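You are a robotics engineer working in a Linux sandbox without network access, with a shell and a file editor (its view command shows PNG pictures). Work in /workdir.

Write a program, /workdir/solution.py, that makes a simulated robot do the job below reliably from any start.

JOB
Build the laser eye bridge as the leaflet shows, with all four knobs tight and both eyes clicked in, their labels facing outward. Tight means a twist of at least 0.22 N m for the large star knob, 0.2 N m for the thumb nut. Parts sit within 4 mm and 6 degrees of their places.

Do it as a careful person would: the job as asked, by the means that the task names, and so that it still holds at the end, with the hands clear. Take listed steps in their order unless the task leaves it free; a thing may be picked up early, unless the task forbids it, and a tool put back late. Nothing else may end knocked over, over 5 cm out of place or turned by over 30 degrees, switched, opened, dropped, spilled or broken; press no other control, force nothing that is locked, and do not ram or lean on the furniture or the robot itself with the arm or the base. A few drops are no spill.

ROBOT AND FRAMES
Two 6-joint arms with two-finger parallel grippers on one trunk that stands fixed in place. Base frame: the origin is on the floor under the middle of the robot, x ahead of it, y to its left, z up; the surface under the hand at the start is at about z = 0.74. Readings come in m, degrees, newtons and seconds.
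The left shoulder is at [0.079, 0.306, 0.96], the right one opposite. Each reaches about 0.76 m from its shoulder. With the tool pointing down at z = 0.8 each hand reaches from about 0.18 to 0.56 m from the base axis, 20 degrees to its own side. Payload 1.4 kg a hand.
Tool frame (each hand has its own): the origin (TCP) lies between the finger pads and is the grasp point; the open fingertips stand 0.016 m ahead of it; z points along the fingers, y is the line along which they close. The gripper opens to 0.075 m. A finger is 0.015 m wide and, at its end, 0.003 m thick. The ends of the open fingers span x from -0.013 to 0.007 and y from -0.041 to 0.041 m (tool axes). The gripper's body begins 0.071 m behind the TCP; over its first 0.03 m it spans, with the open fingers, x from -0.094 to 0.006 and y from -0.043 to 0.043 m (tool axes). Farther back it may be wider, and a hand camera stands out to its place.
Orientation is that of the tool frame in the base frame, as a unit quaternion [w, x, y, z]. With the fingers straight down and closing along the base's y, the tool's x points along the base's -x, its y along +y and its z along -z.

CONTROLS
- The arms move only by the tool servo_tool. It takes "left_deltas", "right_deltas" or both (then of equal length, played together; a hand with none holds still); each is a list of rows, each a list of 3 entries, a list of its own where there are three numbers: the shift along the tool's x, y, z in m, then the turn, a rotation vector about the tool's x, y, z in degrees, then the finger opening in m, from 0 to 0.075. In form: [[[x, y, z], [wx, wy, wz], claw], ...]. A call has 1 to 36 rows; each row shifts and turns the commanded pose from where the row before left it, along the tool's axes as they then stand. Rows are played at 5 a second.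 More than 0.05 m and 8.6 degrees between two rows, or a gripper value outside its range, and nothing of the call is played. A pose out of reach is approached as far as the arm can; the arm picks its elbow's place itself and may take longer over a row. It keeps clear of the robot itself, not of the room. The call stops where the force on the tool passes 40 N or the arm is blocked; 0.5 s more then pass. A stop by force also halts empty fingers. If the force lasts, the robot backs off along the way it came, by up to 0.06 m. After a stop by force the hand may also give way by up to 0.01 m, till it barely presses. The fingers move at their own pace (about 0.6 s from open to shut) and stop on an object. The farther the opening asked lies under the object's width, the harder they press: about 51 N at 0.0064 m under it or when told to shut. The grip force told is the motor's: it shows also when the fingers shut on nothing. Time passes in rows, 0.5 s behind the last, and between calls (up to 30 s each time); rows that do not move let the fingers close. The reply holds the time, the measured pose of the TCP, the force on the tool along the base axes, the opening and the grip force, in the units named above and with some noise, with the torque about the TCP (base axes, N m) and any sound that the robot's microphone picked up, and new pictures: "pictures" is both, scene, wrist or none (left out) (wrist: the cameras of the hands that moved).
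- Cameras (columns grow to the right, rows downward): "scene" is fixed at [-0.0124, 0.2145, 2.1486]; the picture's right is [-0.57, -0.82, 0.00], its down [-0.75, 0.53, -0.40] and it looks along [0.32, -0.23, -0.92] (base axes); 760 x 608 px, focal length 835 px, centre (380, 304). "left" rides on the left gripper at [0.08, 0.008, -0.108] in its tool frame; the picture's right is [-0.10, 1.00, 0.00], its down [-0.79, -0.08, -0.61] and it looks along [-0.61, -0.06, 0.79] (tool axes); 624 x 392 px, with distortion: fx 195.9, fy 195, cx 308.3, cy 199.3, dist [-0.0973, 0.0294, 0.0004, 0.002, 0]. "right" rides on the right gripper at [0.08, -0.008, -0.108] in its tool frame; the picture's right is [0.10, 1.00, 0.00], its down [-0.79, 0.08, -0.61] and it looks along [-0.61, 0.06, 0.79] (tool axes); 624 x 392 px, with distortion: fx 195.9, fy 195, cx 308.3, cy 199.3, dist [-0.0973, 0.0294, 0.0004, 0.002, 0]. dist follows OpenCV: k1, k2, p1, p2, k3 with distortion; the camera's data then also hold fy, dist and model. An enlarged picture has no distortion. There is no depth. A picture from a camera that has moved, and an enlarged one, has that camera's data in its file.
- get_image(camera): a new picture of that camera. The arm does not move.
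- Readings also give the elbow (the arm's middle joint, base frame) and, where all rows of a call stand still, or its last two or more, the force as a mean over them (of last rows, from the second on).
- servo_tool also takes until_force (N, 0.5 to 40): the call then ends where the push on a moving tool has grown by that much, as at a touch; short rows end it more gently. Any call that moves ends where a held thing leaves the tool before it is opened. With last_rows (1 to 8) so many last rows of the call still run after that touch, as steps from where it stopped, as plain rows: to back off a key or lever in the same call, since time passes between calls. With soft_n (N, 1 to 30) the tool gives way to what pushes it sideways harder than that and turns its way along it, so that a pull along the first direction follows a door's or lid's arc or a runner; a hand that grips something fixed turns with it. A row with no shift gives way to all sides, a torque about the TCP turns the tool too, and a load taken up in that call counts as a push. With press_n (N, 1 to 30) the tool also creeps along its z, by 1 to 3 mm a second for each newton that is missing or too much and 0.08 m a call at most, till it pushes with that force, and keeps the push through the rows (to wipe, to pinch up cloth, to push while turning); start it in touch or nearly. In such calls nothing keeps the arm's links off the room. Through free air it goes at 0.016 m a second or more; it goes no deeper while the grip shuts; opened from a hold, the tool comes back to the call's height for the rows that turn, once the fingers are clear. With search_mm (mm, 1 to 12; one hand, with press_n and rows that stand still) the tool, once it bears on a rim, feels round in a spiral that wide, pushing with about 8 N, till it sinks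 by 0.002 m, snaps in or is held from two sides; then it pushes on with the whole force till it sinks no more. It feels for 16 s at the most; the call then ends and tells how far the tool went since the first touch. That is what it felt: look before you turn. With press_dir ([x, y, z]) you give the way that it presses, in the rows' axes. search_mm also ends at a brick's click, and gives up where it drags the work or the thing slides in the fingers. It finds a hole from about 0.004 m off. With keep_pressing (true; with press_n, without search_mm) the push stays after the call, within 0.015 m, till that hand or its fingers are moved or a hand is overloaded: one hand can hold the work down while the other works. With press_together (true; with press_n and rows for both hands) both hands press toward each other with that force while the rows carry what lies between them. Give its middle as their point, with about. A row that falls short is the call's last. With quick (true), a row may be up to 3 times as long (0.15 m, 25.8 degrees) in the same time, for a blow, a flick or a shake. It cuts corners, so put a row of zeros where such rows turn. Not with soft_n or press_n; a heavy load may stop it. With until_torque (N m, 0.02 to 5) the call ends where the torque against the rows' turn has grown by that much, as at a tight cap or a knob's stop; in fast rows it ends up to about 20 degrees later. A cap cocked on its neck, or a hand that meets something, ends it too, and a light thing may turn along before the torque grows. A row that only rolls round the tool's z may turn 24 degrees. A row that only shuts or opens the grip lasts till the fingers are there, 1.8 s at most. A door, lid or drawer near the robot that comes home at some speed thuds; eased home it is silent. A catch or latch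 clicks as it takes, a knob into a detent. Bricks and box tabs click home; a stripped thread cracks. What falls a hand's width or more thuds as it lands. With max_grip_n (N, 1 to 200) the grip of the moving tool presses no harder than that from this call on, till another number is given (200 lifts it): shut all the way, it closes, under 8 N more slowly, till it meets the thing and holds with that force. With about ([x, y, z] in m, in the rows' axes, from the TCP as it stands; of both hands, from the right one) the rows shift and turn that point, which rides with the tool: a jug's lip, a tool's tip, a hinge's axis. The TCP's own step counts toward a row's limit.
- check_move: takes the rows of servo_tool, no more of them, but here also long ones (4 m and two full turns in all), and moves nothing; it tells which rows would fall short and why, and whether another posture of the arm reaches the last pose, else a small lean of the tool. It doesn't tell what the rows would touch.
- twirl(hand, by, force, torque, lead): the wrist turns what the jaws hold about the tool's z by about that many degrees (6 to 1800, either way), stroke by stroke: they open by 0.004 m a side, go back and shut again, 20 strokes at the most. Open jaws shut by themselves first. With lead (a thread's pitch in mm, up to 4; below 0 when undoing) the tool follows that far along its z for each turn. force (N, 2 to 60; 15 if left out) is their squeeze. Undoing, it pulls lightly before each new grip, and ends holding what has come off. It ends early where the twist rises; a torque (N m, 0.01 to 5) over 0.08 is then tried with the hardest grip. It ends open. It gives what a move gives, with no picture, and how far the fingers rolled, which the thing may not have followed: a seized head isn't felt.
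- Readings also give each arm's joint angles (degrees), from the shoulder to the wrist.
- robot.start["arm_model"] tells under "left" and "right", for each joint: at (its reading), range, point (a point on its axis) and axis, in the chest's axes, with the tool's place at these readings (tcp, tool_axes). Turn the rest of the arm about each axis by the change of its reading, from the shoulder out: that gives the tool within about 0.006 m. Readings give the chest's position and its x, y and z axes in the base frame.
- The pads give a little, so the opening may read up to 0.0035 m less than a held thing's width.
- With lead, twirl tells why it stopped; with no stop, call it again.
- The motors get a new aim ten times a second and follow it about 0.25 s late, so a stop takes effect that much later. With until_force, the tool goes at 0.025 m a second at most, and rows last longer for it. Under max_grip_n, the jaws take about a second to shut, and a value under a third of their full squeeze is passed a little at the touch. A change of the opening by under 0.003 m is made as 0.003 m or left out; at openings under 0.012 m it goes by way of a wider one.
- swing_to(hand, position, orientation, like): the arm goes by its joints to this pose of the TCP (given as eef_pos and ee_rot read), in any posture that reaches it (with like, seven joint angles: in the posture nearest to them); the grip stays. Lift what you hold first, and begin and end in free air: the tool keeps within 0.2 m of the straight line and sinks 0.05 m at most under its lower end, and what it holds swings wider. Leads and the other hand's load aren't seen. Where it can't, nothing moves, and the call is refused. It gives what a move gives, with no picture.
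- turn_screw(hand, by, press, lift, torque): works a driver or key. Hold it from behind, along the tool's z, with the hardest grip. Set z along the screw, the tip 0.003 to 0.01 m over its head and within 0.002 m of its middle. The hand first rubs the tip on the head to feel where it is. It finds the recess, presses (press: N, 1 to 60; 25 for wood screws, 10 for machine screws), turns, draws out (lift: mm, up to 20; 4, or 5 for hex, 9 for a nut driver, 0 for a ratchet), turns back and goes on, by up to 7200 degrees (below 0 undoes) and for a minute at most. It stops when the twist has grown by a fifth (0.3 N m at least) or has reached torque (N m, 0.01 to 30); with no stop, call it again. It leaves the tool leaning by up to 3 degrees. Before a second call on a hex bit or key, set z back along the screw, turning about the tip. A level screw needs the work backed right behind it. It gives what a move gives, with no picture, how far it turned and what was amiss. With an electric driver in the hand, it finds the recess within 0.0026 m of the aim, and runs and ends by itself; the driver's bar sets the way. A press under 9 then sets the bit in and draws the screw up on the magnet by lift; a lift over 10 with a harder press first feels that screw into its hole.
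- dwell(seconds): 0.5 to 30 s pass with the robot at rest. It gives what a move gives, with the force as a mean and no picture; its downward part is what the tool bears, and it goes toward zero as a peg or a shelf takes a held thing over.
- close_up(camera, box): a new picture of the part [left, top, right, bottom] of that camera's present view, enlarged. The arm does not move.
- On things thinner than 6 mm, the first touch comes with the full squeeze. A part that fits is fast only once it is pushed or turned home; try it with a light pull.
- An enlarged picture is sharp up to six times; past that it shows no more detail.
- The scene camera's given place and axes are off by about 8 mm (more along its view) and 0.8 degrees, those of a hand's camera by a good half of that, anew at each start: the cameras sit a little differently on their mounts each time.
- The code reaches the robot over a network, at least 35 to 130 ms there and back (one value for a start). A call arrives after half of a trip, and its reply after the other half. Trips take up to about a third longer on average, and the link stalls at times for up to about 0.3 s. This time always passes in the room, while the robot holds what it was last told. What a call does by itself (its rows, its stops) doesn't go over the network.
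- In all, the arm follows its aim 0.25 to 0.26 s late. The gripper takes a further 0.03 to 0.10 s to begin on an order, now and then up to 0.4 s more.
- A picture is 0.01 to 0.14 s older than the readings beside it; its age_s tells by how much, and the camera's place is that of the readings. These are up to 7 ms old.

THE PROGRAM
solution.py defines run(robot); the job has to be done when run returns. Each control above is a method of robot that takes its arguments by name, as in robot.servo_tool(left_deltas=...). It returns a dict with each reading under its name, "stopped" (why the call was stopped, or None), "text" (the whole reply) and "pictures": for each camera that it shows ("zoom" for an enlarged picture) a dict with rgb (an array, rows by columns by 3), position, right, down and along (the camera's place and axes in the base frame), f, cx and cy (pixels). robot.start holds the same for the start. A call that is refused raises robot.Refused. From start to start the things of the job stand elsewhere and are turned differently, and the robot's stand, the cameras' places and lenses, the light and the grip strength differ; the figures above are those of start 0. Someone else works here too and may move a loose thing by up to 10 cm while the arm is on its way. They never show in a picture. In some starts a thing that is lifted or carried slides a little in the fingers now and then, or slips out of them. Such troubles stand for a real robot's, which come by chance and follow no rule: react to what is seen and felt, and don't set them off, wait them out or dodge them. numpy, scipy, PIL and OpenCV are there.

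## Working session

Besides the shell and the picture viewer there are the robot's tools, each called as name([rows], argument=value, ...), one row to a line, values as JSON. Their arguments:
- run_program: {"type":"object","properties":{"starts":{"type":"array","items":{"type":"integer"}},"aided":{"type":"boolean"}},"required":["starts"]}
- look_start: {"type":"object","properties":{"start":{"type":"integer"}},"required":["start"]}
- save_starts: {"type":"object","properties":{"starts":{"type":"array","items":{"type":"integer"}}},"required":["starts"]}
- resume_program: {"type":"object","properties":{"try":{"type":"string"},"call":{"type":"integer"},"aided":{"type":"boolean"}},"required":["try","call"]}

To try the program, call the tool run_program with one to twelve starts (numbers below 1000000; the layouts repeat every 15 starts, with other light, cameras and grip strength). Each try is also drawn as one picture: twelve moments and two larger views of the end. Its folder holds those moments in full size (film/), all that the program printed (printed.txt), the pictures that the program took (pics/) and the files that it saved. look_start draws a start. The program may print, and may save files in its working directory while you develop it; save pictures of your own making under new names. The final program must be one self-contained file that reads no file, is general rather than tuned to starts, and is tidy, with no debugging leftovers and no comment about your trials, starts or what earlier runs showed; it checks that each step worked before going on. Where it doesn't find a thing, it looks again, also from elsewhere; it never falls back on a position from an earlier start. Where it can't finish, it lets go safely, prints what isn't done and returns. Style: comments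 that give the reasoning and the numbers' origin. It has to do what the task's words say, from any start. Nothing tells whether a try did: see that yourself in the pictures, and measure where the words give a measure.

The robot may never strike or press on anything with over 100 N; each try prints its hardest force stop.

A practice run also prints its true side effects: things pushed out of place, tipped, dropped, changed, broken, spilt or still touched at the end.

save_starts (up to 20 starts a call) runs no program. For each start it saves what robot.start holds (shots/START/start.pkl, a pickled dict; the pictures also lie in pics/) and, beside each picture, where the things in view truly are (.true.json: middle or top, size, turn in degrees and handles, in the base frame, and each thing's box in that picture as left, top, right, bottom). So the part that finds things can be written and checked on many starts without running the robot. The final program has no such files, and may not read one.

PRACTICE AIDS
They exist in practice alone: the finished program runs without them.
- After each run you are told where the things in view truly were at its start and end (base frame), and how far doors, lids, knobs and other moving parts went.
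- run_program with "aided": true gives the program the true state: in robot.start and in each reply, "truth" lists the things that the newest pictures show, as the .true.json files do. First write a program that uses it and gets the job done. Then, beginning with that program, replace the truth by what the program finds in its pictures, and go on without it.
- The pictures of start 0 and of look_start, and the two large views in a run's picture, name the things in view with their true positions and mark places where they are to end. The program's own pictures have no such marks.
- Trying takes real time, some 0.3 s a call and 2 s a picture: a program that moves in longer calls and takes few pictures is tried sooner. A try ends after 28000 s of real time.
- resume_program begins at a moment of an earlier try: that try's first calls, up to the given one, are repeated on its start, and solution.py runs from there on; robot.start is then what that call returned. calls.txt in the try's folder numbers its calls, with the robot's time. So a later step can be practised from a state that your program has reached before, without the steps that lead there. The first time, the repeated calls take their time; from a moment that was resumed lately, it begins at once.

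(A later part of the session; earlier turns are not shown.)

```bash
cd /workdir && wc -l src/*.py && ls dev && cat dev/mk.sh
```

```text
   176 src/10_geometry.py
   329 src/20_vision.py
   290 src/30_things.py
   290 src/40_arm.py
    53 src/45_blobs.py
   143 src/50_bench.py
   145 src/55_survey.py
   130 src/57_calibrate.py
   217 src/60_plan.py
   111 src/70_hand.py
   146 src/75_join.py
    85 src/80_screw.py
    74 src/90_job.py
  2189 total
C.py
L.py
M.py
S.py
cal_0.pkl
cal_10.pkl
cal_8.pkl
exp0.py
exp1.py
exp2.py
hooks.py
kin.py
lg.sh
log.py
m1.pkl
m1.py
m10.py
m11.py
m12.py
m13.py
m14.py
m2.pkl
m2.py
m3.py
m4.py
m5.py
m6.py
m7.py
m8.pkl
m8.py
m9.pkl
m9.py
mk.sh
r1.py
r10.py
r11.py
r12.py
r13.py
r2.py
r3.py
r4.py
r5.py
r6.py
r7.py
r8.py
r9.py
sh.py
t1.py
t10.py
t11.py
t12.py
t13.py
t14.py
t15.py
t16.py
t17.py
t18.py
t19.py
t2.py
t20.py
t21.py
t22.py
t3.py
t4.py
t5.py
t6.py
t7.py
t8.py
t9.py
u.py
vis.py
world.py
xlib.py
#!/bin/bash
# usage: [UPTO=n] mk.sh dev/rX.py [checkpoint file]; builds /workdir/solution.py from src + dev hooks
cd /workdir; cat src/*.py dev/hooks.py dev/log.py "$1" > solution.py; echo "UPTO=${UPTO:-14}" >> solution.py
[ -n "$2" ] && echo "STATE='$(base64 -w0 $2)'" >> solution.py
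python -c "import solution"
```

```bash
cd /workdir && cat src/00* src/10_geometry.py src/40_arm.py 2>/dev/null
```

```text
"""Builds the laser eye bridge that the leaflet shows.

The arms are soft and read their own pose a few degrees wrong, while the parts fit within a
millimetre. So the program works by sight:

1. Each hand looks at its own fingers and at the screwed-down base from several sides. That gives
   the errors of its joints and of its camera's mount.
2. The loose parts are found by colour and measured by laying their outlines on enlarged pictures.
3. For each step of the leaflet a planner picks arm and grasp. Where no single grasp reaches from the
   part to its place, the part is set down on the way and taken anew.
4. Above its place the held part and the place are measured in the same picture, lined up, and
   joined. Each step is checked before the next begins.

Lengths are in metres and angles in radians, except where a table says millimetres or degrees.
"""
import itertools
from collections import namedtuple

import cv2
import numpy as np
from scipy.optimize import least_squares
from scipy.spatial import ConvexHull
from scipy.spatial.transform import Rotation

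MM = 1e-3
DEG = np.pi / 180
TABLE = 0.74                    # the table's top, from the task
UP = np.array([0., 0., 1.])


class Mishap(Exception):
    """Something did not go as planned; the step can be tried again."""


class GiveUp(Exception):
    """The job cannot be finished."""


# ----------------------------------------------------------------------------------------------
# Poses: 4 x 4 matrices, or stacks of them
# ----------------------------------------------------------------------------------------------

def turn(axis, angle):
    """Pose that turns by `angle` about coordinate axis 0, 1 or 2."""
    i, j = (axis + 1) % 3, (axis + 2) % 3
    T = np.zeros(np.shape(angle) + (4, 4))
    T[..., axis, axis] = T[..., 3, 3] = 1
    T[..., i, i] = T[..., j, j] = np.cos(angle)
    T[..., j, i] = np.sin(angle)
    T[..., i, j] = -T[..., j, i]
    return T


def frame(R=np.eye(3), p=(0., 0., 0.)):
    T = np.zeros(np.broadcast_shapes(np.shape(R)[:-2], np.shape(p)[:-1]) + (4, 4))
    T[..., :3, :3], T[..., :3, 3], T[..., 3, 3] = R, p, 1
    return T


def shift(x=0., y=0., z=0.):
    return frame(p=np.stack(np.broadcast_arrays(x, y, z), -1))


def inverse(T):
    R = np.swapaxes(T[..., :3, :3], -1, -2)
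    return frame(R, -(R @ T[..., :3, 3:])[..., 0])


def pose_of(x):
    """Pose from a shift and a rotation vector."""
    return frame(Rotation.from_rotvec(x[..., 3:]).as_matrix(), x[..., :3])


def vector_of(T):
    return np.concatenate([T[..., :3, 3], Rotation.from_matrix(T[..., :3, :3]).as_rotvec()], -1)


def place(T, points):
    return np.asarray(points) @ T[:3, :3].T + T[:3, 3]


def about(point, T):
    """The motion T, carried out about `point` instead of the origin."""
    return frame(p=point) @ T @ frame(p=-np.asarray(point))


def unit(v):
    v = np.asarray(v, float)
    return v / (np.linalg.norm(v, axis=-1, keepdims=True) + 1e-12)


def length(v):
    return np.linalg.norm(v, axis=-1)


def spread(mm, degrees):
    """Six standard deviations of a pose, from one or three numbers each."""
    return np.r_[np.broadcast_to(mm, 3) * MM, np.broadcast_to(degrees, 3) * DEG]


def pointing(azimuth, tilt):
    """Tool with level jaws, its fingers leaning from straight down toward `azimuth`."""
    return turn(2, azimuth) @ turn(1, np.pi - tilt)


# ----------------------------------------------------------------------------------------------
# The arm's chain. Lengths and joint ranges are those of robot.start["arm_model"].
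# ----------------------------------------------------------------------------------------------

SHOULDER_OUT, UPPER_ARM, FOREARM, ELBOW_OUT, WRIST = 0.02, 0.264, 0.245, 0.06, 0.074
WRIST_TO_TCP = np.array([0.044, 0., 0.1663])
ELBOW_STRAIGHT = np.arctan2(ELBOW_OUT, FOREARM)
# Some degrees inside the true ranges, since the command has to lead the joint against friction.
# The elbow stays bent by 12 degrees, which costs 3 mm of reach and keeps it off its singularity;
# folded tighter than 138 degrees it can bring the hand against the shoulder.
JOINT_LOW = np.array([-110, -60, 12 + ELBOW_STRAIGHT / DEG, -84, -84, -114]) * DEG
JOINT_HIGH = np.array([110, 114, 138, 84, 84, 114]) * DEG


def chain(q):
    """Elbow, forearm's end, wrist frame and tool frame, seen from the shoulder."""
    a, b, c = q[..., 1], q[..., 1] + q[..., 2], q[..., 1] + q[..., 2] + q[..., 3]
    out = np.stack([np.cos(q[..., 0]), np.sin(q[..., 0]), 0 * a], -1)

    def step(r, z):
        return out * r[..., None] + UP * z[..., None]

    elbow = step(SHOULDER_OUT + UPPER_ARM * np.sin(a), UPPER_ARM * np.cos(a))
    end = elbow + step(FOREARM * np.sin(b) - ELBOW_OUT * np.cos(b), FOREARM * np.cos(b) + ELBOW_OUT * np.sin(b))
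    wrist = frame(p=end + step(WRIST * np.sin(c), WRIST * np.cos(c))) @ turn(2, q[..., 0]) @ turn(1, c)
    return elbow, end, wrist, wrist @ turn(0, q[..., 4]) @ turn(2, q[..., 5]) @ frame(p=WRIST_TO_TCP)


def joints_for(T):
    """Inverse of `chain`, elbow up. Out of reach, the elbow comes out straight."""
    R = T[..., :3, :3]
    w = T[..., :3, 3] - R @ WRIST_TO_TCP
    heading = np.arctan2(w[..., 1], w[..., 0])
    M = turn(2, -heading)[..., :3, :3] @ R
    pitch = np.arctan2(M[..., 0, 2], M[..., 2, 2]) % (2 * np.pi)
    r = np.hypot(w[..., 0], w[..., 1]) - SHOULDER_OUT - WRIST * np.sin(pitch)
    z = w[..., 2] - WRIST * np.cos(pitch)
    a, b = UPPER_ARM, np.hypot(FOREARM, ELBOW_OUT)
    bend = np.arccos(np.clip((r * r + z * z - a * a - b * b) / (2 * a * b), -1, 1))
    lift = np.arctan2(r, z) - np.arctan2(b * np.sin(bend), a + b * np.cos(bend))
    elbow = bend + ELBOW_STRAIGHT
    return np.stack([heading, lift, elbow, pitch - lift - elbow, -np.arcsin(np.clip(M[..., 1, 2], -1, 1)),
                     np.arctan2(M[..., 1, 0], M[..., 1, 1])], -1)


def room(q):
    """How far the tightest joint is from its limit; negative beyond it."""
    return np.minimum(q - JOINT_LOW, JOINT_HIGH - q).min(-1)


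def gravity_load(q):
    """Rough share of the arm's weight that bends each joint, about 1 at full stretch."""
    a, b, c = q[..., 1], q[..., 1] + q[..., 2], q[..., 1] + q[..., 2] + q[..., 3]
    hand = np.sin(c) * np.cos(q[..., 4])
    elbow = 0.12 * hand + 0.5 * np.sin(b - ELBOW_STRAIGHT)
    return np.stack([0 * a, elbow + 0.8 * np.sin(a), elbow, hand, np.sin(q[..., 4]) * np.cos(c), 0 * a], -1)


def jacobian(pose, q):
    """Change of the shift and the turn of pose(q), in the outer axes, with each joint."""
    T = pose(q[..., None, :] + 1e-6 * np.vstack([np.zeros(6), np.eye(6)]))
    return np.swapaxes(difference(T[..., 1:, :, :], T[..., :1, :, :]), -1, -2) / 1e-6


def difference(goal, T):
    """Shift and turn, in the outer axes, that bring T to goal."""
    turns = goal[..., :3, :3] @ np.swapaxes(T[..., :3, :3], -1, -2)
    turns = Rotation.from_matrix(turns.reshape(-1, 3, 3)).as_rotvec().reshape(turns.shape[:-1])
    return np.concatenate([goal[..., :3, 3] - T[..., :3, 3], turns], -1)


# ----------------------------------------------------------------------------------------------
# An arm: its calibration, its camera, and motion that allows for soft, sticky joints
# ----------------------------------------------------------------------------------------------

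OPEN = 0.075
# From pushing on the table and from the lag of the readings behind the command.
STIFFNESS = np.array([80., 80., 80., 10., 10., 10.])                    # N m a radian
FRICTION = np.array([0.22, 0.7, 0.45, 0.35, 0.4, 0.3]) * DEG            # how far a command leads a moving joint
SCATTER = np.array([0.08, 0.12, 0.2, 0.15, 0.12, 0.12]) * DEG           # how far off a nudged joint stops
TEAMS = np.array(list(itertools.product((0, 1), repeat=6)))[1:]         # all choices of joints
# The unknowns of a calibration: name, usual values, and how much they may differ from these.
ERRORS = (("zero", np.zeros(6), np.array([1, 1, 1, 3, 3, 2]) * DEG),
          ("root", np.zeros(6), spread([10, 10, 5], [0.7, 0.8, 0.001])),
          ("mount", np.zeros(6), spread(6, 0.4)),
          ("play", np.array([0.15, 0.04, 0.01, 0.01, 0.04, 0.04]) * DEG, np.array([3, 2, 1, 1, 2, 2]) * DEG / 100),
          ("droop", np.array([0, 0.15, 0, 0.2, 0.25, 0]) * DEG, np.array([0.001, 2, 2, 2, 1.5, 0.001]) * DEG / 10))


class Calibration:
    """Where an arm and its camera truly are, given its readings."""

    def __init__(self, shoulder, camera, x):
        self.x = x
        self.zero, root, mount, self.play, self.droop = (usual + part * size for (_, usual, size), part
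                                                         in zip(ERRORS, x.reshape(-1, 6)))
        self.root = frame(p=shoulder) @ pose_of(root)
        self.mount = camera @ pose_of(mount)

    def angles(self, links):
        return links + self.zero + self.droop * gravity_load(links + self.zero)

    def tool(self, links):
        return self.root @ chain(self.angles(links))[3]

    def links(self, T):
        angles = joints_for(inverse(self.root) @ T)
        return angles - self.zero - self.droop * gravity_load(angles)


class Arm:
    """`links` are the joint readings less the gears' play; all paths are given in these."""

    def __init__(self, robot, name):
        self.robot, self.name, self.side = robot, name, 1 if name == "left" else -1
        model = robot.start["arm_model"][name]
        self.shoulder = np.array([*model["point"][0][:2], robot.start["chest position"][2] + model["point"][1][2]])
        self.q = self.from_degrees(model["at"])
        self.camera = inverse(self.read_pose(self.q)) @ given_pose(robot.start["pictures"][name])
        self.calibrate(np.zeros(6 * len(ERRORS)))
        self.centres, self.radii, self.opens = hand_balls(self.side)
        self.slack = np.zeros(6)            # where each gear stands in its play, -1 to 1
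        self.sag = np.zeros(6)              # the lead that each joint needs beyond friction and known load
        self.sent, self.aim = self.q.copy(), self.q.copy()       # the command, and the links it is to give
        self.band = FRICTION + self.true.play
        self.width = robot.start[name + "_width"]
        self.opening = min(self.width, OPEN)
        self.reply, self.lens = robot.start, View(robot.start["pictures"][name], name, np.eye(4))
        self.held, self.in_hand = None, None
        self.home = self.true.links(shift(0.24, 0.53 * self.side, 0.99) @ pointing(45 * DEG * self.side, 10 * DEG))

    def calibrate(self, x):
        self.true = Calibration(self.shoulder, self.camera, x)

    def from_degrees(self, readings):
        """The seven readings (one of them a dummy) as the angles of `chain`; the left arm is mirrored."""
        signs = np.array([-self.side, 1, 1, 1, -self.side, -self.side])
        return (np.array(readings, float)[[0, 1, 3, 4, 5, 6]] - [0, 0, 0, 0, 90, 0]) * signs * DEG

    def read_pose(self, q):
        return frame(p=self.shoulder) @ chain(q)[3]

    @property
    def links(self):
        return self.q - self.true.play * self.slack

    @property
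    def tool(self):
        return self.true.tool(self.links)

    @property
    def camera_pose(self):
        return self.tool @ self.true.mount

    @property
    def twist(self):
        """The torque that resists a clockwise turn about the upright."""
        return self.reply[self.name + "_moment"][2]

    @property
    def load(self):
        """Points on the held thing, in the tool frame."""
        return place(self.in_hand, self.held.kind.balls) if self.held else None

    def sees(self, tools, points, width):
        """For each tool pose: which points its camera shows, well inside the picture and past the fingers."""
        local = (points - tools[:, None, :3, 3]) @ tools[:, :3, :3]
        x, y, z = np.moveaxis(place(inverse(self.true.mount), local), -1, 0)
        hidden = hand_shape(width).hides(local.reshape(-1, 3), self.true.mount[:3, 3]).reshape(x.shape)
        return (np.abs(x) < 1.3 * z) & (np.abs(y) < 0.9 * z) & ~hidden

    def balls(self, links, width, load=None):
        """Centres and radii of balls that fill hand and forearm, and the points of a load in the tool frame."""
        elbow, end, wrist, tool = chain(self.true.angles(links))
        width = np.broadcast_to(width, links.shape[:-1])
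        hand = self.centres + self.opens[:, None] * width[..., None, None] * Y
        if load is not None:
            hand = np.concatenate([hand, np.broadcast_to(load, hand.shape[:-2] + load.shape)], -2)
        hand = hand @ np.swapaxes(tool[..., :3, :3], -1, -2) + tool[..., None, :3, 3]
        motor = wrist[..., :3, 3] - 0.065 * wrist[..., :3, 0]
        arm = np.stack([motor] + [end + (elbow - end) * t for t in np.linspace(0, 1, 6)], -2)
        radii = np.r_[np.full(7, 0.042), self.radii, np.zeros(0 if load is None else len(load))]
        return place(self.true.root, np.concatenate([arm, hand], -2)), radii

    def all_balls(self):
        """The whole arm as it stands."""
        centres, radii = self.balls(self.links, self.width)
        upper = np.linspace(centres[6], self.shoulder - 0.06 * UP, 8)
        return np.vstack([centres, upper]), np.r_[radii, np.full(8, 0.06)]

    # -- readings ------------------------------------------------------------------------------

    def refine(self, q, pose, T, sigma):
        """Joint readings are rounded to 0.1 degrees; a pose read with them is finer."""
        J = jacobian(pose, q) / sigma[:, None]
        return q + np.linalg.solve(J.T @ J + np.eye(6) / (0.04 * DEG) ** 2, J.T @ (difference(T, pose(q)) / sigma))

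    def take(self, reply, passed=()):
        """Takes in the readings of a reply. `passed` are the readings expected on the way there."""
        self.reply, before = reply, self.q
        w, *xyz = reply[self.name + "_ee_rot"]
        T = frame(Rotation.from_quat([*xyz, w]).as_matrix(), reply[self.name + "_eef_pos"])
        self.q = self.refine(self.from_degrees(reply[self.name + "_joint angles"]), self.read_pose, T, spread(0.1, 0.05))
        self.width = reply[self.name + "_width"]
        moved = np.where(np.abs(self.q - before) > 0.04 * DEG, self.q - before, 0)
        self.slack = np.clip(self.slack + moved / np.maximum(self.true.play, 1e-4), -1, 1)
        for q in passed:
            self.slack = np.where(np.abs(self.q - q) > 0.6 * DEG, np.sign(self.q - q), self.slack)

    def view(self, picture):
        self.q = self.refine(self.q, lambda q: self.read_pose(q) @ self.camera, given_pose(picture), spread(0.1, 0.01))
        view = View(picture, self.name, self.camera_pose)
        view.paint(view.mask, hand_shape(self.width), self.tool, 0.5 * MM)
        return view

    # -- motion --------------------------------------------------------------------------------

    def swing(self, q):
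        """A move by the joints. Afterwards the commanded pose, which no reading tells, is known."""
        T = self.read_pose(q)
        x, y, z, w = Rotation.from_matrix(T[:3, :3]).as_quat()
        before = self.q
        self.take(self.robot.swing_to(hand=self.name, position=T[:3, 3].tolist(), orientation=[w, x, y, z]), [before])
        self.sent = q.copy()
        self.take_stock()

    def take_stock(self):
        """In free air, a lead of the command that friction cannot explain has to be sag."""
        self.aim = self.links
        lead = self.sent - self.aim - self.bearing(self.aim)
        self.sag = np.clip(self.sag, lead - 1.5 * self.band, lead + 1.5 * self.band)

    def lead_for(self, links, force, point):
        """How far the command has to lead the links for a point of the tool to exert a force."""
        return jacobian(lambda q: chain(q + self.true.zero)[3] @ frame(p=point), links)[:3].T @ force / STIFFNESS

    def bearing(self, links):
        """The lead that bears the weight of what the hand holds."""
        if not self.held:
            return np.zeros(6)
        return self.lead_for(links, self.held.kind.weight * UP, place(self.in_hand, self.held.kind.middle))

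    def rows_to(self, start, end, opening, quick):
        """Rows that lead the command from one set of joint angles to another."""
        limit = 3 if quick else 1
        for count in itertools.count(1):
            poses = chain(np.linspace(start, end, count + 1))[3]
            steps = vector_of(inverse(poses[:-1]) @ poses[1:])
            if length(steps[:, :3]).max() < 0.049 * limit and length(steps[:, 3:]).max() < 8.5 * DEG * limit:
                return [[step[:3].tolist(), (step[3:] / DEG).tolist(), float(opening)] for step in steps]

    def follow(self, path, opening=None, free=True, rest=1, push=0., **options):
        """Drives the links along a path, a row for each entry, and tells why it was stopped, if it was.

        The command of a moving joint is at the front edge of its dead band, that of a resting joint
        in the middle, where the robot's own rounding of the pose does not stir it. `push` is a further
        lead. A path that is not `free` may touch things, so its lag tells nothing about the joints.
        """
        path = np.reshape(path, (-1, 6))
        openings = np.broadcast_to(self.opening if opening is None else opening, len(path))
        before, passed = self.links, np.vstack([self.aim, path[:-1]])
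        ways = np.sign(path - passed) * (np.abs(path - passed) > 0.003 * DEG)
        rows = []
        for links, way, more, self.opening in zip(path, ways, np.broadcast_to(push, path.shape), openings):
            command = links + self.band * way + self.bearing(links) + self.sag + more
            rows += self.rows_to(self.sent, command, self.opening, options.get("quick"))
            self.sent, self.aim = command, links
        rows += [[[0, 0, 0], [0, 0, 0], float(self.opening)]] * rest
        for first in range(0, len(rows), 36):
            reply = self.robot.servo_tool(**{self.name + "_deltas": rows[first:first + 36]}, **options)
            if reply["stopped"]:
                self.take(reply)
                self.sent, self.aim = self.q.copy(), self.links         # as the robot has put it
                return reply["stopped"]
        self.take(reply, passed + self.true.play * self.slack)
        if free:
            if np.abs(self.aim - self.links).max() > 8 * DEG:
                self.swing(self.q)
                return "it fell short of its aim"
            self.learn(ways[-1], self.links - before)

    def learn(self, way, moved):
        """Corrects the leads: where a joint has moved, the command is at the edge of its dead band."""
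        lag = self.aim - self.links
        stirred = (way == 0) * np.sign(moved) * (np.abs(moved) > 0.1 * DEG)
        surprise = lag * np.abs(way) + (lag * np.abs(stirred) - self.band * stirred)
        self.sag = self.sag + surprise * np.where(np.abs(moved) > 0.04 * DEG, 0.3, 0.8)
        self.band = np.clip(self.band + 0.08 * surprise * (way + stirred), 0.4 * FRICTION, 2 * FRICTION)
        self.take_stock()

    def paced(self, corners, pace=1.):
        """A path through joint-space corners, 35 mm or 7 degrees a row, that eases in and out."""
        fine = np.vstack([np.linspace(a, b, 8, endpoint=False) for a, b in zip(corners, corners[1:])] + [corners[-1]])
        poses = chain(fine)[3]
        steps = vector_of(inverse(poses[:-1]) @ poses[1:])
        effort = np.max([length(steps[:, :3]) / 0.035, length(steps[:, 3:]) / (7 * DEG),
                         np.abs(np.diff(fine, axis=0)).max(1) / (7 * DEG)], 0) / pace
        clock = np.r_[0, np.cumsum(effort + 1e-9)]
        count = int(np.ceil(clock[-1] + 1.5))
        speeds = np.minimum(np.minimum(0.5 * np.arange(1, count + 1), 0.12 * 3. ** np.minimum(np.arange(count), 3)[::-1]), 1)
        marks = np.cumsum(speeds) / speeds.sum() * clock[-1]
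        return np.stack([np.interp(marks, clock, joint) for joint in fine.T], 1)

    def straight(self, T, pace=0.3):
        """The path on which the tool goes straight to T."""
        start = self.true.tool(self.aim)
        way = difference(T, start)
        share = np.linspace(0, 1, 2 + int(length(way[:3]) / 0.006 + length(way[3:]) / (3 * DEG)))[:, None]
        poses = frame(p=share * way[:3]) @ about(start[:3, 3], pose_of(share * np.r_[0, 0, 0, way[3:]])) @ start
        links = self.true.links(poses[1:])
        if room(links).min() < -3.5 * DEG:
            raise Mishap("a pose is out of reach")
        return self.paced(np.vstack([self.aim, links]), pace)

    def line(self, T, pace=0.3, **options):
        stopped = self.follow(self.straight(T, pace), **options)
        if stopped:
            raise Mishap("the %s hand was stopped: %s" % (self.name, stopped))

    def settle(self, goal, tolerance, point=np.eye(4), rounds=10):
        """Nudges `point`, a frame on the tool, till it is within `tolerance` of goal.

        Every joint that moves may stop a little off, so as few as will do are used.
        """
        for _ in range(rounds):
            error = difference(goal, self.tool @ point) / tolerance
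            if np.abs(error).max() < 1:
                return True
            J = jacobian(lambda links: self.true.tool(links) @ point, self.links) / tolerance[:, None]
            parts = J * TEAMS[:, None]
            across = np.swapaxes(parts, 1, 2)
            steps = np.linalg.solve(across @ parts + np.eye(6) / (3 * DEG) ** 2, across @ error[:, None])[..., 0]
            expected = (error - steps @ J.T) ** 2 + TEAMS @ (J * SCATTER).T ** 2
            self.nudge(steps[(expected ** 2).sum(1).argmin()])
        return np.abs(difference(goal, self.tool @ point) / tolerance).max() < 1

    def nudge(self, step, shares=(1,), **options):
        self.aim = self.links
        stopped = self.follow(self.aim + np.outer(shares, step), **options)
        if stopped:
            raise Mishap("the %s hand was stopped: %s" % (self.name, stopped))

    def bear_down(self, tools, force, **options):
        """Leads the tool through poses while the fingers push straight down; tells why it was stopped, if it was."""
        path = self.true.links(np.array(tools))
        push = [self.lead_for(links, -force * UP, PINCH) for links in path]
        return self.follow(path, free=False, rest=2, push=push, **options)

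    def dip(self, point):
        """The turn of the shoulder that lowers a frame on the tool, for each metre."""
        return np.array([0, -1 / jacobian(lambda links: self.true.tool(links) @ point, self.links)[2, 1], 0, 0, 0, 0])

    def relax(self):
        """Takes the command back to where the links are, so that the hand pushes on nothing."""
        self.nudge(np.zeros(6), [0], free=False)

    def grip(self, opening, **options):
        self.opening = opening
        self.take(self.robot.servo_tool(**{self.name + "_deltas": [[[0, 0, 0], [0, 0, 0], float(opening)]] * 2}, **options))
```

```bash
cd /workdir && cat src/20_vision.py
```

```text
# ----------------------------------------------------------------------------------------------
# Vision: known outlines are laid on pictures
# ----------------------------------------------------------------------------------------------

# A fit's quality is the share of a thing's outline that the pictures confirm.
FOUND, SURE, PERFECT = 0.6, 0.85, 0.95
SHORT_REACH, LONG_REACH = (5, 4, 3, 2, 1.5, 1.5), (14, 9, 6, 4, 3, 2, 1.5)      # pixels, round by round


def given_pose(picture):
    axes = np.array([picture["right"], picture["down"], picture["along"]]).T
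    return frame(Rotation.from_matrix(axes).as_matrix(), picture["position"])


class View:
    """A picture with its camera's pose. `mask` marks what the robot itself covers."""

    def __init__(self, picture, camera, T):
        self.camera, self.T = camera, T
        self.image = picture["rgb"].astype(np.float32)
        self.size = np.array(self.image.shape[1::-1])
        self.focal = np.array([picture["f"], picture.get("fy", picture["f"])])
        self.centre = np.array([picture["cx"], picture["cy"]]) - 0.5     # pixels count from their middles
        self.dist = np.array(picture["dist"], float) if picture.get("dist") is not None else None
        self.mask = np.zeros(self.image.shape[:2], np.uint8)
        self.grains = {}

    def project(self, points):
        """Pixels and depths of points."""
        v = (np.asarray(points) - self.T[:3, 3]) @ self.T[:3, :3]
        x = np.clip(v[..., :2] / np.maximum(v[..., 2:], MM), -20, 20)
        if self.dist is not None:
            k1, k2, p1, p2 = self.dist[:4]
            a, b = x[..., 0], x[..., 1]
            r = a * a + b * b
            gain = 1 + k1 * np.minimum(r, 6) + k2 * np.minimum(r, 6) ** 2
            x = np.stack([a * gain + 2 * p1 * a * b + p2 * (r + 2 * a * a),
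                          b * gain + p1 * (r + 2 * b * b) + 2 * p2 * a * b], -1)
        return x * self.focal + self.centre, v[..., 2]

    def rays(self, pixels):
        """Directions of sight, scaled to a depth of 1."""
        x = (np.asarray(pixels, float) - self.centre) / self.focal
        if self.dist is not None:
            x = cv2.undistortPointsIter(x.reshape(-1, 1, 2), np.eye(3), self.dist, None, None,
                                        (3, 20, 1e-6)).reshape(x.shape)
        return np.concatenate([x, np.ones_like(x[..., :1])], -1) @ self.T[:3, :3].T

    def at_height(self, pixels, z):
        d = self.rays(pixels)
        return self.T[:3, 3] + d * ((z - self.T[2, 3]) / np.minimum(d[..., 2:], -1e-3))

    def pixels(self, point, size):
        """How many pixels a length spans near a point."""
        return self.focal[0] * size / max(self.project(point)[1], 0.02)

    def sample(self, pixels, image=None):
        grid = np.asarray(pixels, np.float32)
        out = cv2.remap(self.image if image is None else image, grid.reshape(len(grid), -1, 2), None,
                        cv2.INTER_LINEAR, borderMode=cv2.BORDER_REPLICATE)
        return out.reshape(grid.shape[:-1] + out.shape[2:])

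    def shows(self, points):
        """Which points lie in the picture and off the mask."""
        pixels, depth = self.project(points)
        ok = (depth > 0.01) & ((pixels > 3) & (pixels < self.size - 4)).all(-1)
        u, v = pixels[ok].round().astype(int).T
        ok[ok] = self.mask[v, u] == 0
        return ok

    def paint(self, mask, shape, T, grow=0.):
        """Marks in `mask` what the shape covers, and `grow` metres around it."""
        for corners in shape.hulls:
            corners = place(T, corners)
            pixels, depth = self.project(corners)
            if (depth > 0.005).sum() > 2:
                hull = cv2.convexHull(np.clip(pixels[depth > 0.005], -4000, 4000).round().astype(np.int32))
                cv2.fillConvexPoly(mask, hull, 255)
                cv2.polylines(mask, [hull], True, 255, 2 + int(min(2 * self.pixels(corners.mean(0), grow), 200)))

    def paint_balls(self, mask, centres, radii):
        pixels, depth = self.project(centres)
        for p, d, r in zip(pixels, depth, radii):
            if d > 2 * r and np.abs(p).max() < 4000:
                cv2.circle(mask, (int(p[0]), int(p[1])), int(1.2 * self.focal[0] * r / d) + 2, 255, -1)

    def grain(self, step):
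        """Edge directions as doubled angles, of even strength, at every step-th pixel."""
        if step not in self.grains:
            image = cv2.GaussianBlur(self.image, (0, 0), 0.7 * step)
            gx, gy = cv2.Sobel(image, -1, 1, 0) / 8, cv2.Sobel(image, -1, 0, 1) / 8
            power = (gx * gx + gy * gy).sum(2) + (6 / step) ** 2           # weaker slopes are noise
            g = np.dstack([(gx * gx - gy * gy).sum(2), 2 * (gx * gy).sum(2)]) / power[..., None]
            g[self.mask > 0] = 0
            self.grains[step] = cv2.GaussianBlur(g, (0, 0), 0.6 * step)[::step, ::step]
        return self.grains[step]


def rectangle(a, b, z, x=0., y=0.):
    return np.array([[x + i * a / 2, y + j * b / 2, z] for i, j in ((1, -1), (1, 1), (-1, 1), (-1, -1))], float)


def circle(diameter, z, x=0., y=0., lobes=0., n=48):
    """With `lobes`, six waves of that depth are cut into the rim."""
    t = np.arange(n) * 2 * np.pi / n
    r = diameter / 2 - lobes * (1 - np.cos(6 * t)) / 2
    return np.c_[x + r * np.cos(t), y + r * np.sin(t), np.full(n, z)]


DARK = (-1, -1, -1)


class Shape:
    """The edges that a thing shows and the convex pieces that hide them; built in millimetres.

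    An edge has the normals of its two faces, a weight as a silhouette, a weight as a crease, and
    perhaps a tint: the way in which the colour changes on entering the thing.
    """

    def __init__(self):
        self.table = np.zeros((0, 20))
        self.planes, self.hulls = [], []

    def edges(self, a, b, n1, n2, crease=1., tint=(0, 0, 0), weight=1., inward=None):
        inward = -(n1 + n2) if inward is None else inward
        # Long edges count less for their length, and are cut up so that perspective spreads their points evenly.
        pieces = np.ceil(length(b - a) / 30 + 1e-9).astype(int)
        columns = [a * MM, b * MM, n1, n2, unit(inward), unit(tint), np.reshape(crease, (-1, 1)),
                   weight / np.sqrt(pieces[:, None])]
        for row, count in zip(np.hstack([c * np.ones((len(a), 1)) for c in columns]), pieces):
            cuts = np.linspace(row[:3], row[3:6], count + 1)
            self.table = np.vstack([self.table, np.c_[cuts[:-1], cuts[1:], np.tile(row[6:], (count, 1))]])
        return self

    def solid(self, corners):
        hull = ConvexHull(np.asarray(corners) * MM)
        self.planes.append(np.unique(hull.equations.round(6), axis=0))
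        self.hulls.append(hull.points[hull.vertices])
        return self

    def loft(self, rings, crease=1., skip=(), solid=True, **look):
        """A body through rings that run counterclockwise, stacked along their normal."""
        V = np.array(rings, float)
        W = np.roll(V, -1, 1)
        sides = unit(np.cross(W[1:] - V[:-1], V[1:] - W[:-1]))
        n = V.shape[1]
        up = unit(np.cross(V[0, n // 4] - V[0, 0], V[0, n // 2] - V[0, 0])) * np.ones((n, 1))
        faces = [-up, *sides, up]

        def add(a, b, n1, n2):
            self.edges(a, b, n1, n2, crease * ((n1 * n2).sum(1) < 0.6), **look)

        for k in range(len(V)):
            if k not in skip:
                add(V[k], W[k], faces[k], faces[k + 1])
            if k and length(V[k, 0] - V[k - 1, 0]) > 1.5:
                add(V[k - 1], V[k], np.roll(faces[k], 1, 0), faces[k])
        return self.solid(V[:, ::max(1, n // 12)].reshape(-1, 3)) if solid else self

    def block(self, width, y0, y1, z0, z1, x=0., **look):
        return self.loft([rectangle(width, y1 - y0, z, x, (y0 + y1) / 2) for z in (z0, z1)], **look)

    def mark(self, ring, normal=UP, **look):
        """A closed line on a flat face."""
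        normal, ahead = np.array(normal, float), np.roll(ring, -1, 0)
        return self.edges(ring, ahead, normal, normal, inward=np.cross(normal, ahead - ring), **look)

    def add(self, other, T):
        R, table = T[:3, :3], other.table.copy()
        table[:, :15] = (table[:, :15].reshape(-1, 5, 3) @ R.T).reshape(-1, 15)
        table[:, :6] += np.tile(T[:3, 3], 2)
        self.table = np.vstack([self.table, table])
        self.planes += [H @ inverse(T) for H in other.planes]
        self.hulls += [place(T, corners) for corners in other.hulls]
        return self

    def hides(self, points, eye, slack=0.25 * MM):
        """Which lines of sight go deeper than `slack` through one of the pieces."""
        hidden = np.zeros(len(points), bool)
        for H in self.planes:
            a, b = points @ H[:, :3].T + H[:, 3] + slack, H[:, :3] @ eye + H[:, 3] + slack
            near = np.flatnonzero(~((a > 0) & (b > 0)).any(1))
            if len(near):
                a = a[near]
                t = a / (a - b + 1e-15)
                hidden[near] |= np.where(a > 0, t, 0).max(1) < np.where(b > 0, t, 1).min(1)
        return hidden


Outline = namedtuple("Outline", "points pixels normals tint weight")
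Fit = namedtuple("Fit", "T quality support covariance")


def outline(shape, T, view, others=(), step=4.):
    """Points every `step` pixels along the edges that the view should show. Normals point inward."""
    E = shape.table
    eye = place(inverse(T), view.T[:3, 3])
    sight = eye - (E[:, 0:3] + E[:, 3:6]) / 2
    front1, front2 = (E[:, 6:9] * sight).sum(1) > 0, (E[:, 9:12] * sight).sum(1) > 0
    rim = (front1 != front2) | (front1 & (E[:, 6:9] == E[:, 9:12]).all(1))
    keep = rim | (front1 & front2 & (E[:, 18] > 0))
    E, rim = E[keep], rim[keep]
    ends, depth = view.project(place(T, E[:, :6].reshape(-1, 2, 3)))
    count = np.where((depth > 0.01).all(1), np.minimum(length(ends[:, 0] - ends[:, 1]) / step, 250), 0)
    first = np.r_[0, np.cumsum(count)]
    t = np.arange(0.5, first[-1])
    k = np.searchsorted(first, t, "right") - 1
    points = E[k, :3] + (E[k, 3:6] - E[k, :3]) * ((t - first[k]) / count[k])[:, None]
    ok = view.shows(place(T, points))
    ok[ok] = ~shape.hides(points[ok], eye)
    for other, pose in others:
        back = inverse(pose)
        ok[ok] = ~other.hides(place(back @ T, points[ok]), place(back, view.T[:3, 3]), -0.3 * MM)
    points, E, rim = points[ok], E[k[ok]], rim[k[ok]]
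    pixels, ahead, inside = view.project(place(T, [points, points + 1e-4 * unit(E[:, 3:6] - E[:, :3]),
                                                   points + 1e-4 * E[:, 12:15]]))[0]
    normals = unit(ahead - pixels)[:, ::-1] * [-1, 1]
    normals *= np.where((normals * (inside - pixels)).sum(1) < 0, -1, 1)[:, None]
    return Outline(points, pixels, normals, E[:, 15:18] * rim[:, None], E[:, 19] * np.where(rim, 1, E[:, 18]))


def nearest_edges(view, line, reach):
    """For each point of an outline: the way along its normal to the likeliest edge, and its clarity."""
    s = np.arange(-np.ceil(reach) - 2, np.ceil(reach) + 2.01, 0.5)
    across, along = line.normals[:, None, None], line.normals[:, None, None, ::-1] * [1, -1]
    profile = view.sample(line.pixels[:, None, None] + s[:, None, None] * across
                          + np.array([-1.5, 0, 1.5])[:, None] * along).mean(2)
    slope = (profile[:, 4:] + profile[:, 3:-1] - profile[:, 1:-3] - profile[:, :-4]) / 2
    rise = np.where(line.tint.any(1)[:, None], np.maximum((slope * line.tint[:, None]).sum(2), 0), length(slope))
    s, middle = s[3:-3], rise[:, 1:-1]
    peak = (middle >= rise[:, :-2]) & (middle > rise[:, 2:])
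    j = np.argmax(peak * np.sqrt(middle) * np.exp(-0.5 * (s / (0.8 * reach)) ** 2), 1)
    i = np.arange(len(j))
    a, b, c = rise[i, j], rise[i, j + 1], rise[i, j + 2]
    offset = s[j] + 0.25 * np.clip((a - c) / np.minimum(a - 2 * b + c, -1e-6), -1, 1)
    return offset, np.clip((b - 5) / 20, 0, 1) * peak[i, j]          # the cameras' grain is under 5 levels


def fit(shape, expected, views, sigma, reach=(6, 4, 3, 2, 1.5), others=(), axes=None, start=None):
    """Moves a shape till its edges lie on the pictures' edges.

    It may stray from `expected` by about `sigma`, counted in `axes` (a frame in the world; if left
    out, level axes at its origin). Quality is the share of the outline that was found within a pixel;
    the few points that alone fix some direction, like the ends of a bar, count more.
    """
    axes = frame(p=expected[:3, 3]) if axes is None else axes
    inner = inverse(axes) @ expected
    x = np.zeros(6) if start is None else vector_of(inverse(axes) @ start @ inverse(inner))
    prior = np.diag(sigma ** -2.)
    for span in reach:
        poses = axes @ pose_of(x + 1e-5 * np.vstack([np.zeros(6), np.eye(6)])) @ inner
        rows = []
        for view in views:
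            line = outline(shape, poses[0], view, others)
            if len(line.points) > 2:
                moved = view.project(line.points @ np.swapaxes(poses[1:, :3, :3], 1, 2) + poses[1:, None, :3, 3])[0]
                slopes = ((moved - line.pixels) * line.normals).sum(2).T / 1e-5
                rows.append(np.c_[(slopes, *nearest_edges(view, line, span), line.weight)])
        if not rows:
            return Fit(poses[0], 0., 0, np.diag(sigma ** 2))
        rows = np.vstack(rows)
        J, (offset, clarity, weight), step = rows[:, :6], rows[:, 6:].T, np.zeros(6)
        weight = weight * min(1, 100 / weight.sum())        # neighbours err alike, so more points add nothing
        for scale in span / np.arange(1, 5):
            w = clarity * weight / (1 + ((offset - J @ step) / max(scale, 0.35)) ** 2) ** 2 / max(1, span / 2) ** 2
            H = J.T @ (J * w[:, None]) + prior
            step = np.linalg.solve(H, J.T @ (w * offset) - prior @ x)
        x = x + step
    found = (np.abs(offset - J @ step) < 1) & (clarity > 0)
    leverage = weight * (J @ np.linalg.inv(J.T @ (J * weight[:, None]) + prior) * J).sum(1)
    quality = found @ (weight / weight.sum() + leverage / leverage.sum()) / 2
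    return Fit(axes @ pose_of(x) @ inner, quality, int(found.sum()), np.linalg.inv(H))


def seek(shape, poses, view, radius, others=(), level=True, step=2):
    """Slides the outline of each pose over the picture by up to `radius` metres; the best come first.

    With `level` the thing keeps its height, otherwise its distance from the camera.
    """
    middle = np.vstack(shape.hulls or [shape.table[:, :3]]).mean(0)
    r = int(min(view.pixels(place(poses[0], middle), radius), 260) / step) + 1
    grain = np.moveaxis(cv2.copyMakeBorder(view.grain(step), r, r + 1, r, r + 1, cv2.BORDER_CONSTANT), 2, 0).copy()
    found = []
    for T in poses:
        line = outline(shape, T, view, others, 2. * step)
        if len(line.points) < 8:
            continue
        some = slice(None, None, 1 + len(line.points) // 150)
        nx, ny = line.normals[some].T
        wanted = (np.c_[nx * nx - ny * ny, 2 * nx * ny] * line.weight[some, None]).tolist()
        score = np.zeros((2 * r + 1, 2 * r + 1), np.float32)
        for (u, v), (a, b) in zip(np.round(line.pixels[some] / step).astype(int), wanted):
            window = grain[:, v:v + 2 * r + 1, u:u + 2 * r + 1]
            score += a * window[0] + b * window[1]
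        v, u = np.unravel_index(score.argmax(), score.shape)
        point = place(T, line.points.mean(0))
        pixel, depth = view.project(point)
        pixel = pixel + step * np.array([u - r, v - r])
        there = view.at_height(pixel, point[2]) if level else view.T[:3, 3] + view.rays(pixel) * depth
        found.append((score.max() / line.weight[some].sum(), frame(p=there - point) @ T))
    return [T for _, T in sorted(found, key=lambda f: -f[0])]


def locate(shape, poses, views, radius, sigma, others=(), level=True, tries=3):
    """Best fit near any of the poses."""
    size = views[0].pixels(poses[0][:3, 3], np.ptp(shape.table[:, :3], axis=0).max())
    step = int(np.clip(size / 70, 1, 3))
    fits = [fit(shape, T, views, sigma, (3 * step, 2 * step + 1, 3, 2, 1.5), others)
            for T in seek(shape, poses, views[0], radius, others, level, step)[:tries]]
    return max(fits, key=lambda f: f.quality, default=Fit(poses[0], 0., 0, np.diag(sigma ** 2)))


def steady_fit(shape, expected, views, sigma, radius=0.008, others=(), axes=None):
    """A fit from a good guess. As it may catch a wrong edge, other beginnings are tried till one is perfect."""
    def beginnings():
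        yield None, SHORT_REACH
        for view in views:
            for T in seek(shape, [expected], view, radius, others, level=False):
                yield T, SHORT_REACH
        yield None, LONG_REACH

    best = None
    for start, reach in beginnings():
        found = fit(shape, expected, views, sigma, reach, others, axes, start)
        if best is None or found.support * found.quality > best.support * best.quality:
            best = found
        if best.quality > PERFECT:
            break
    return best
```

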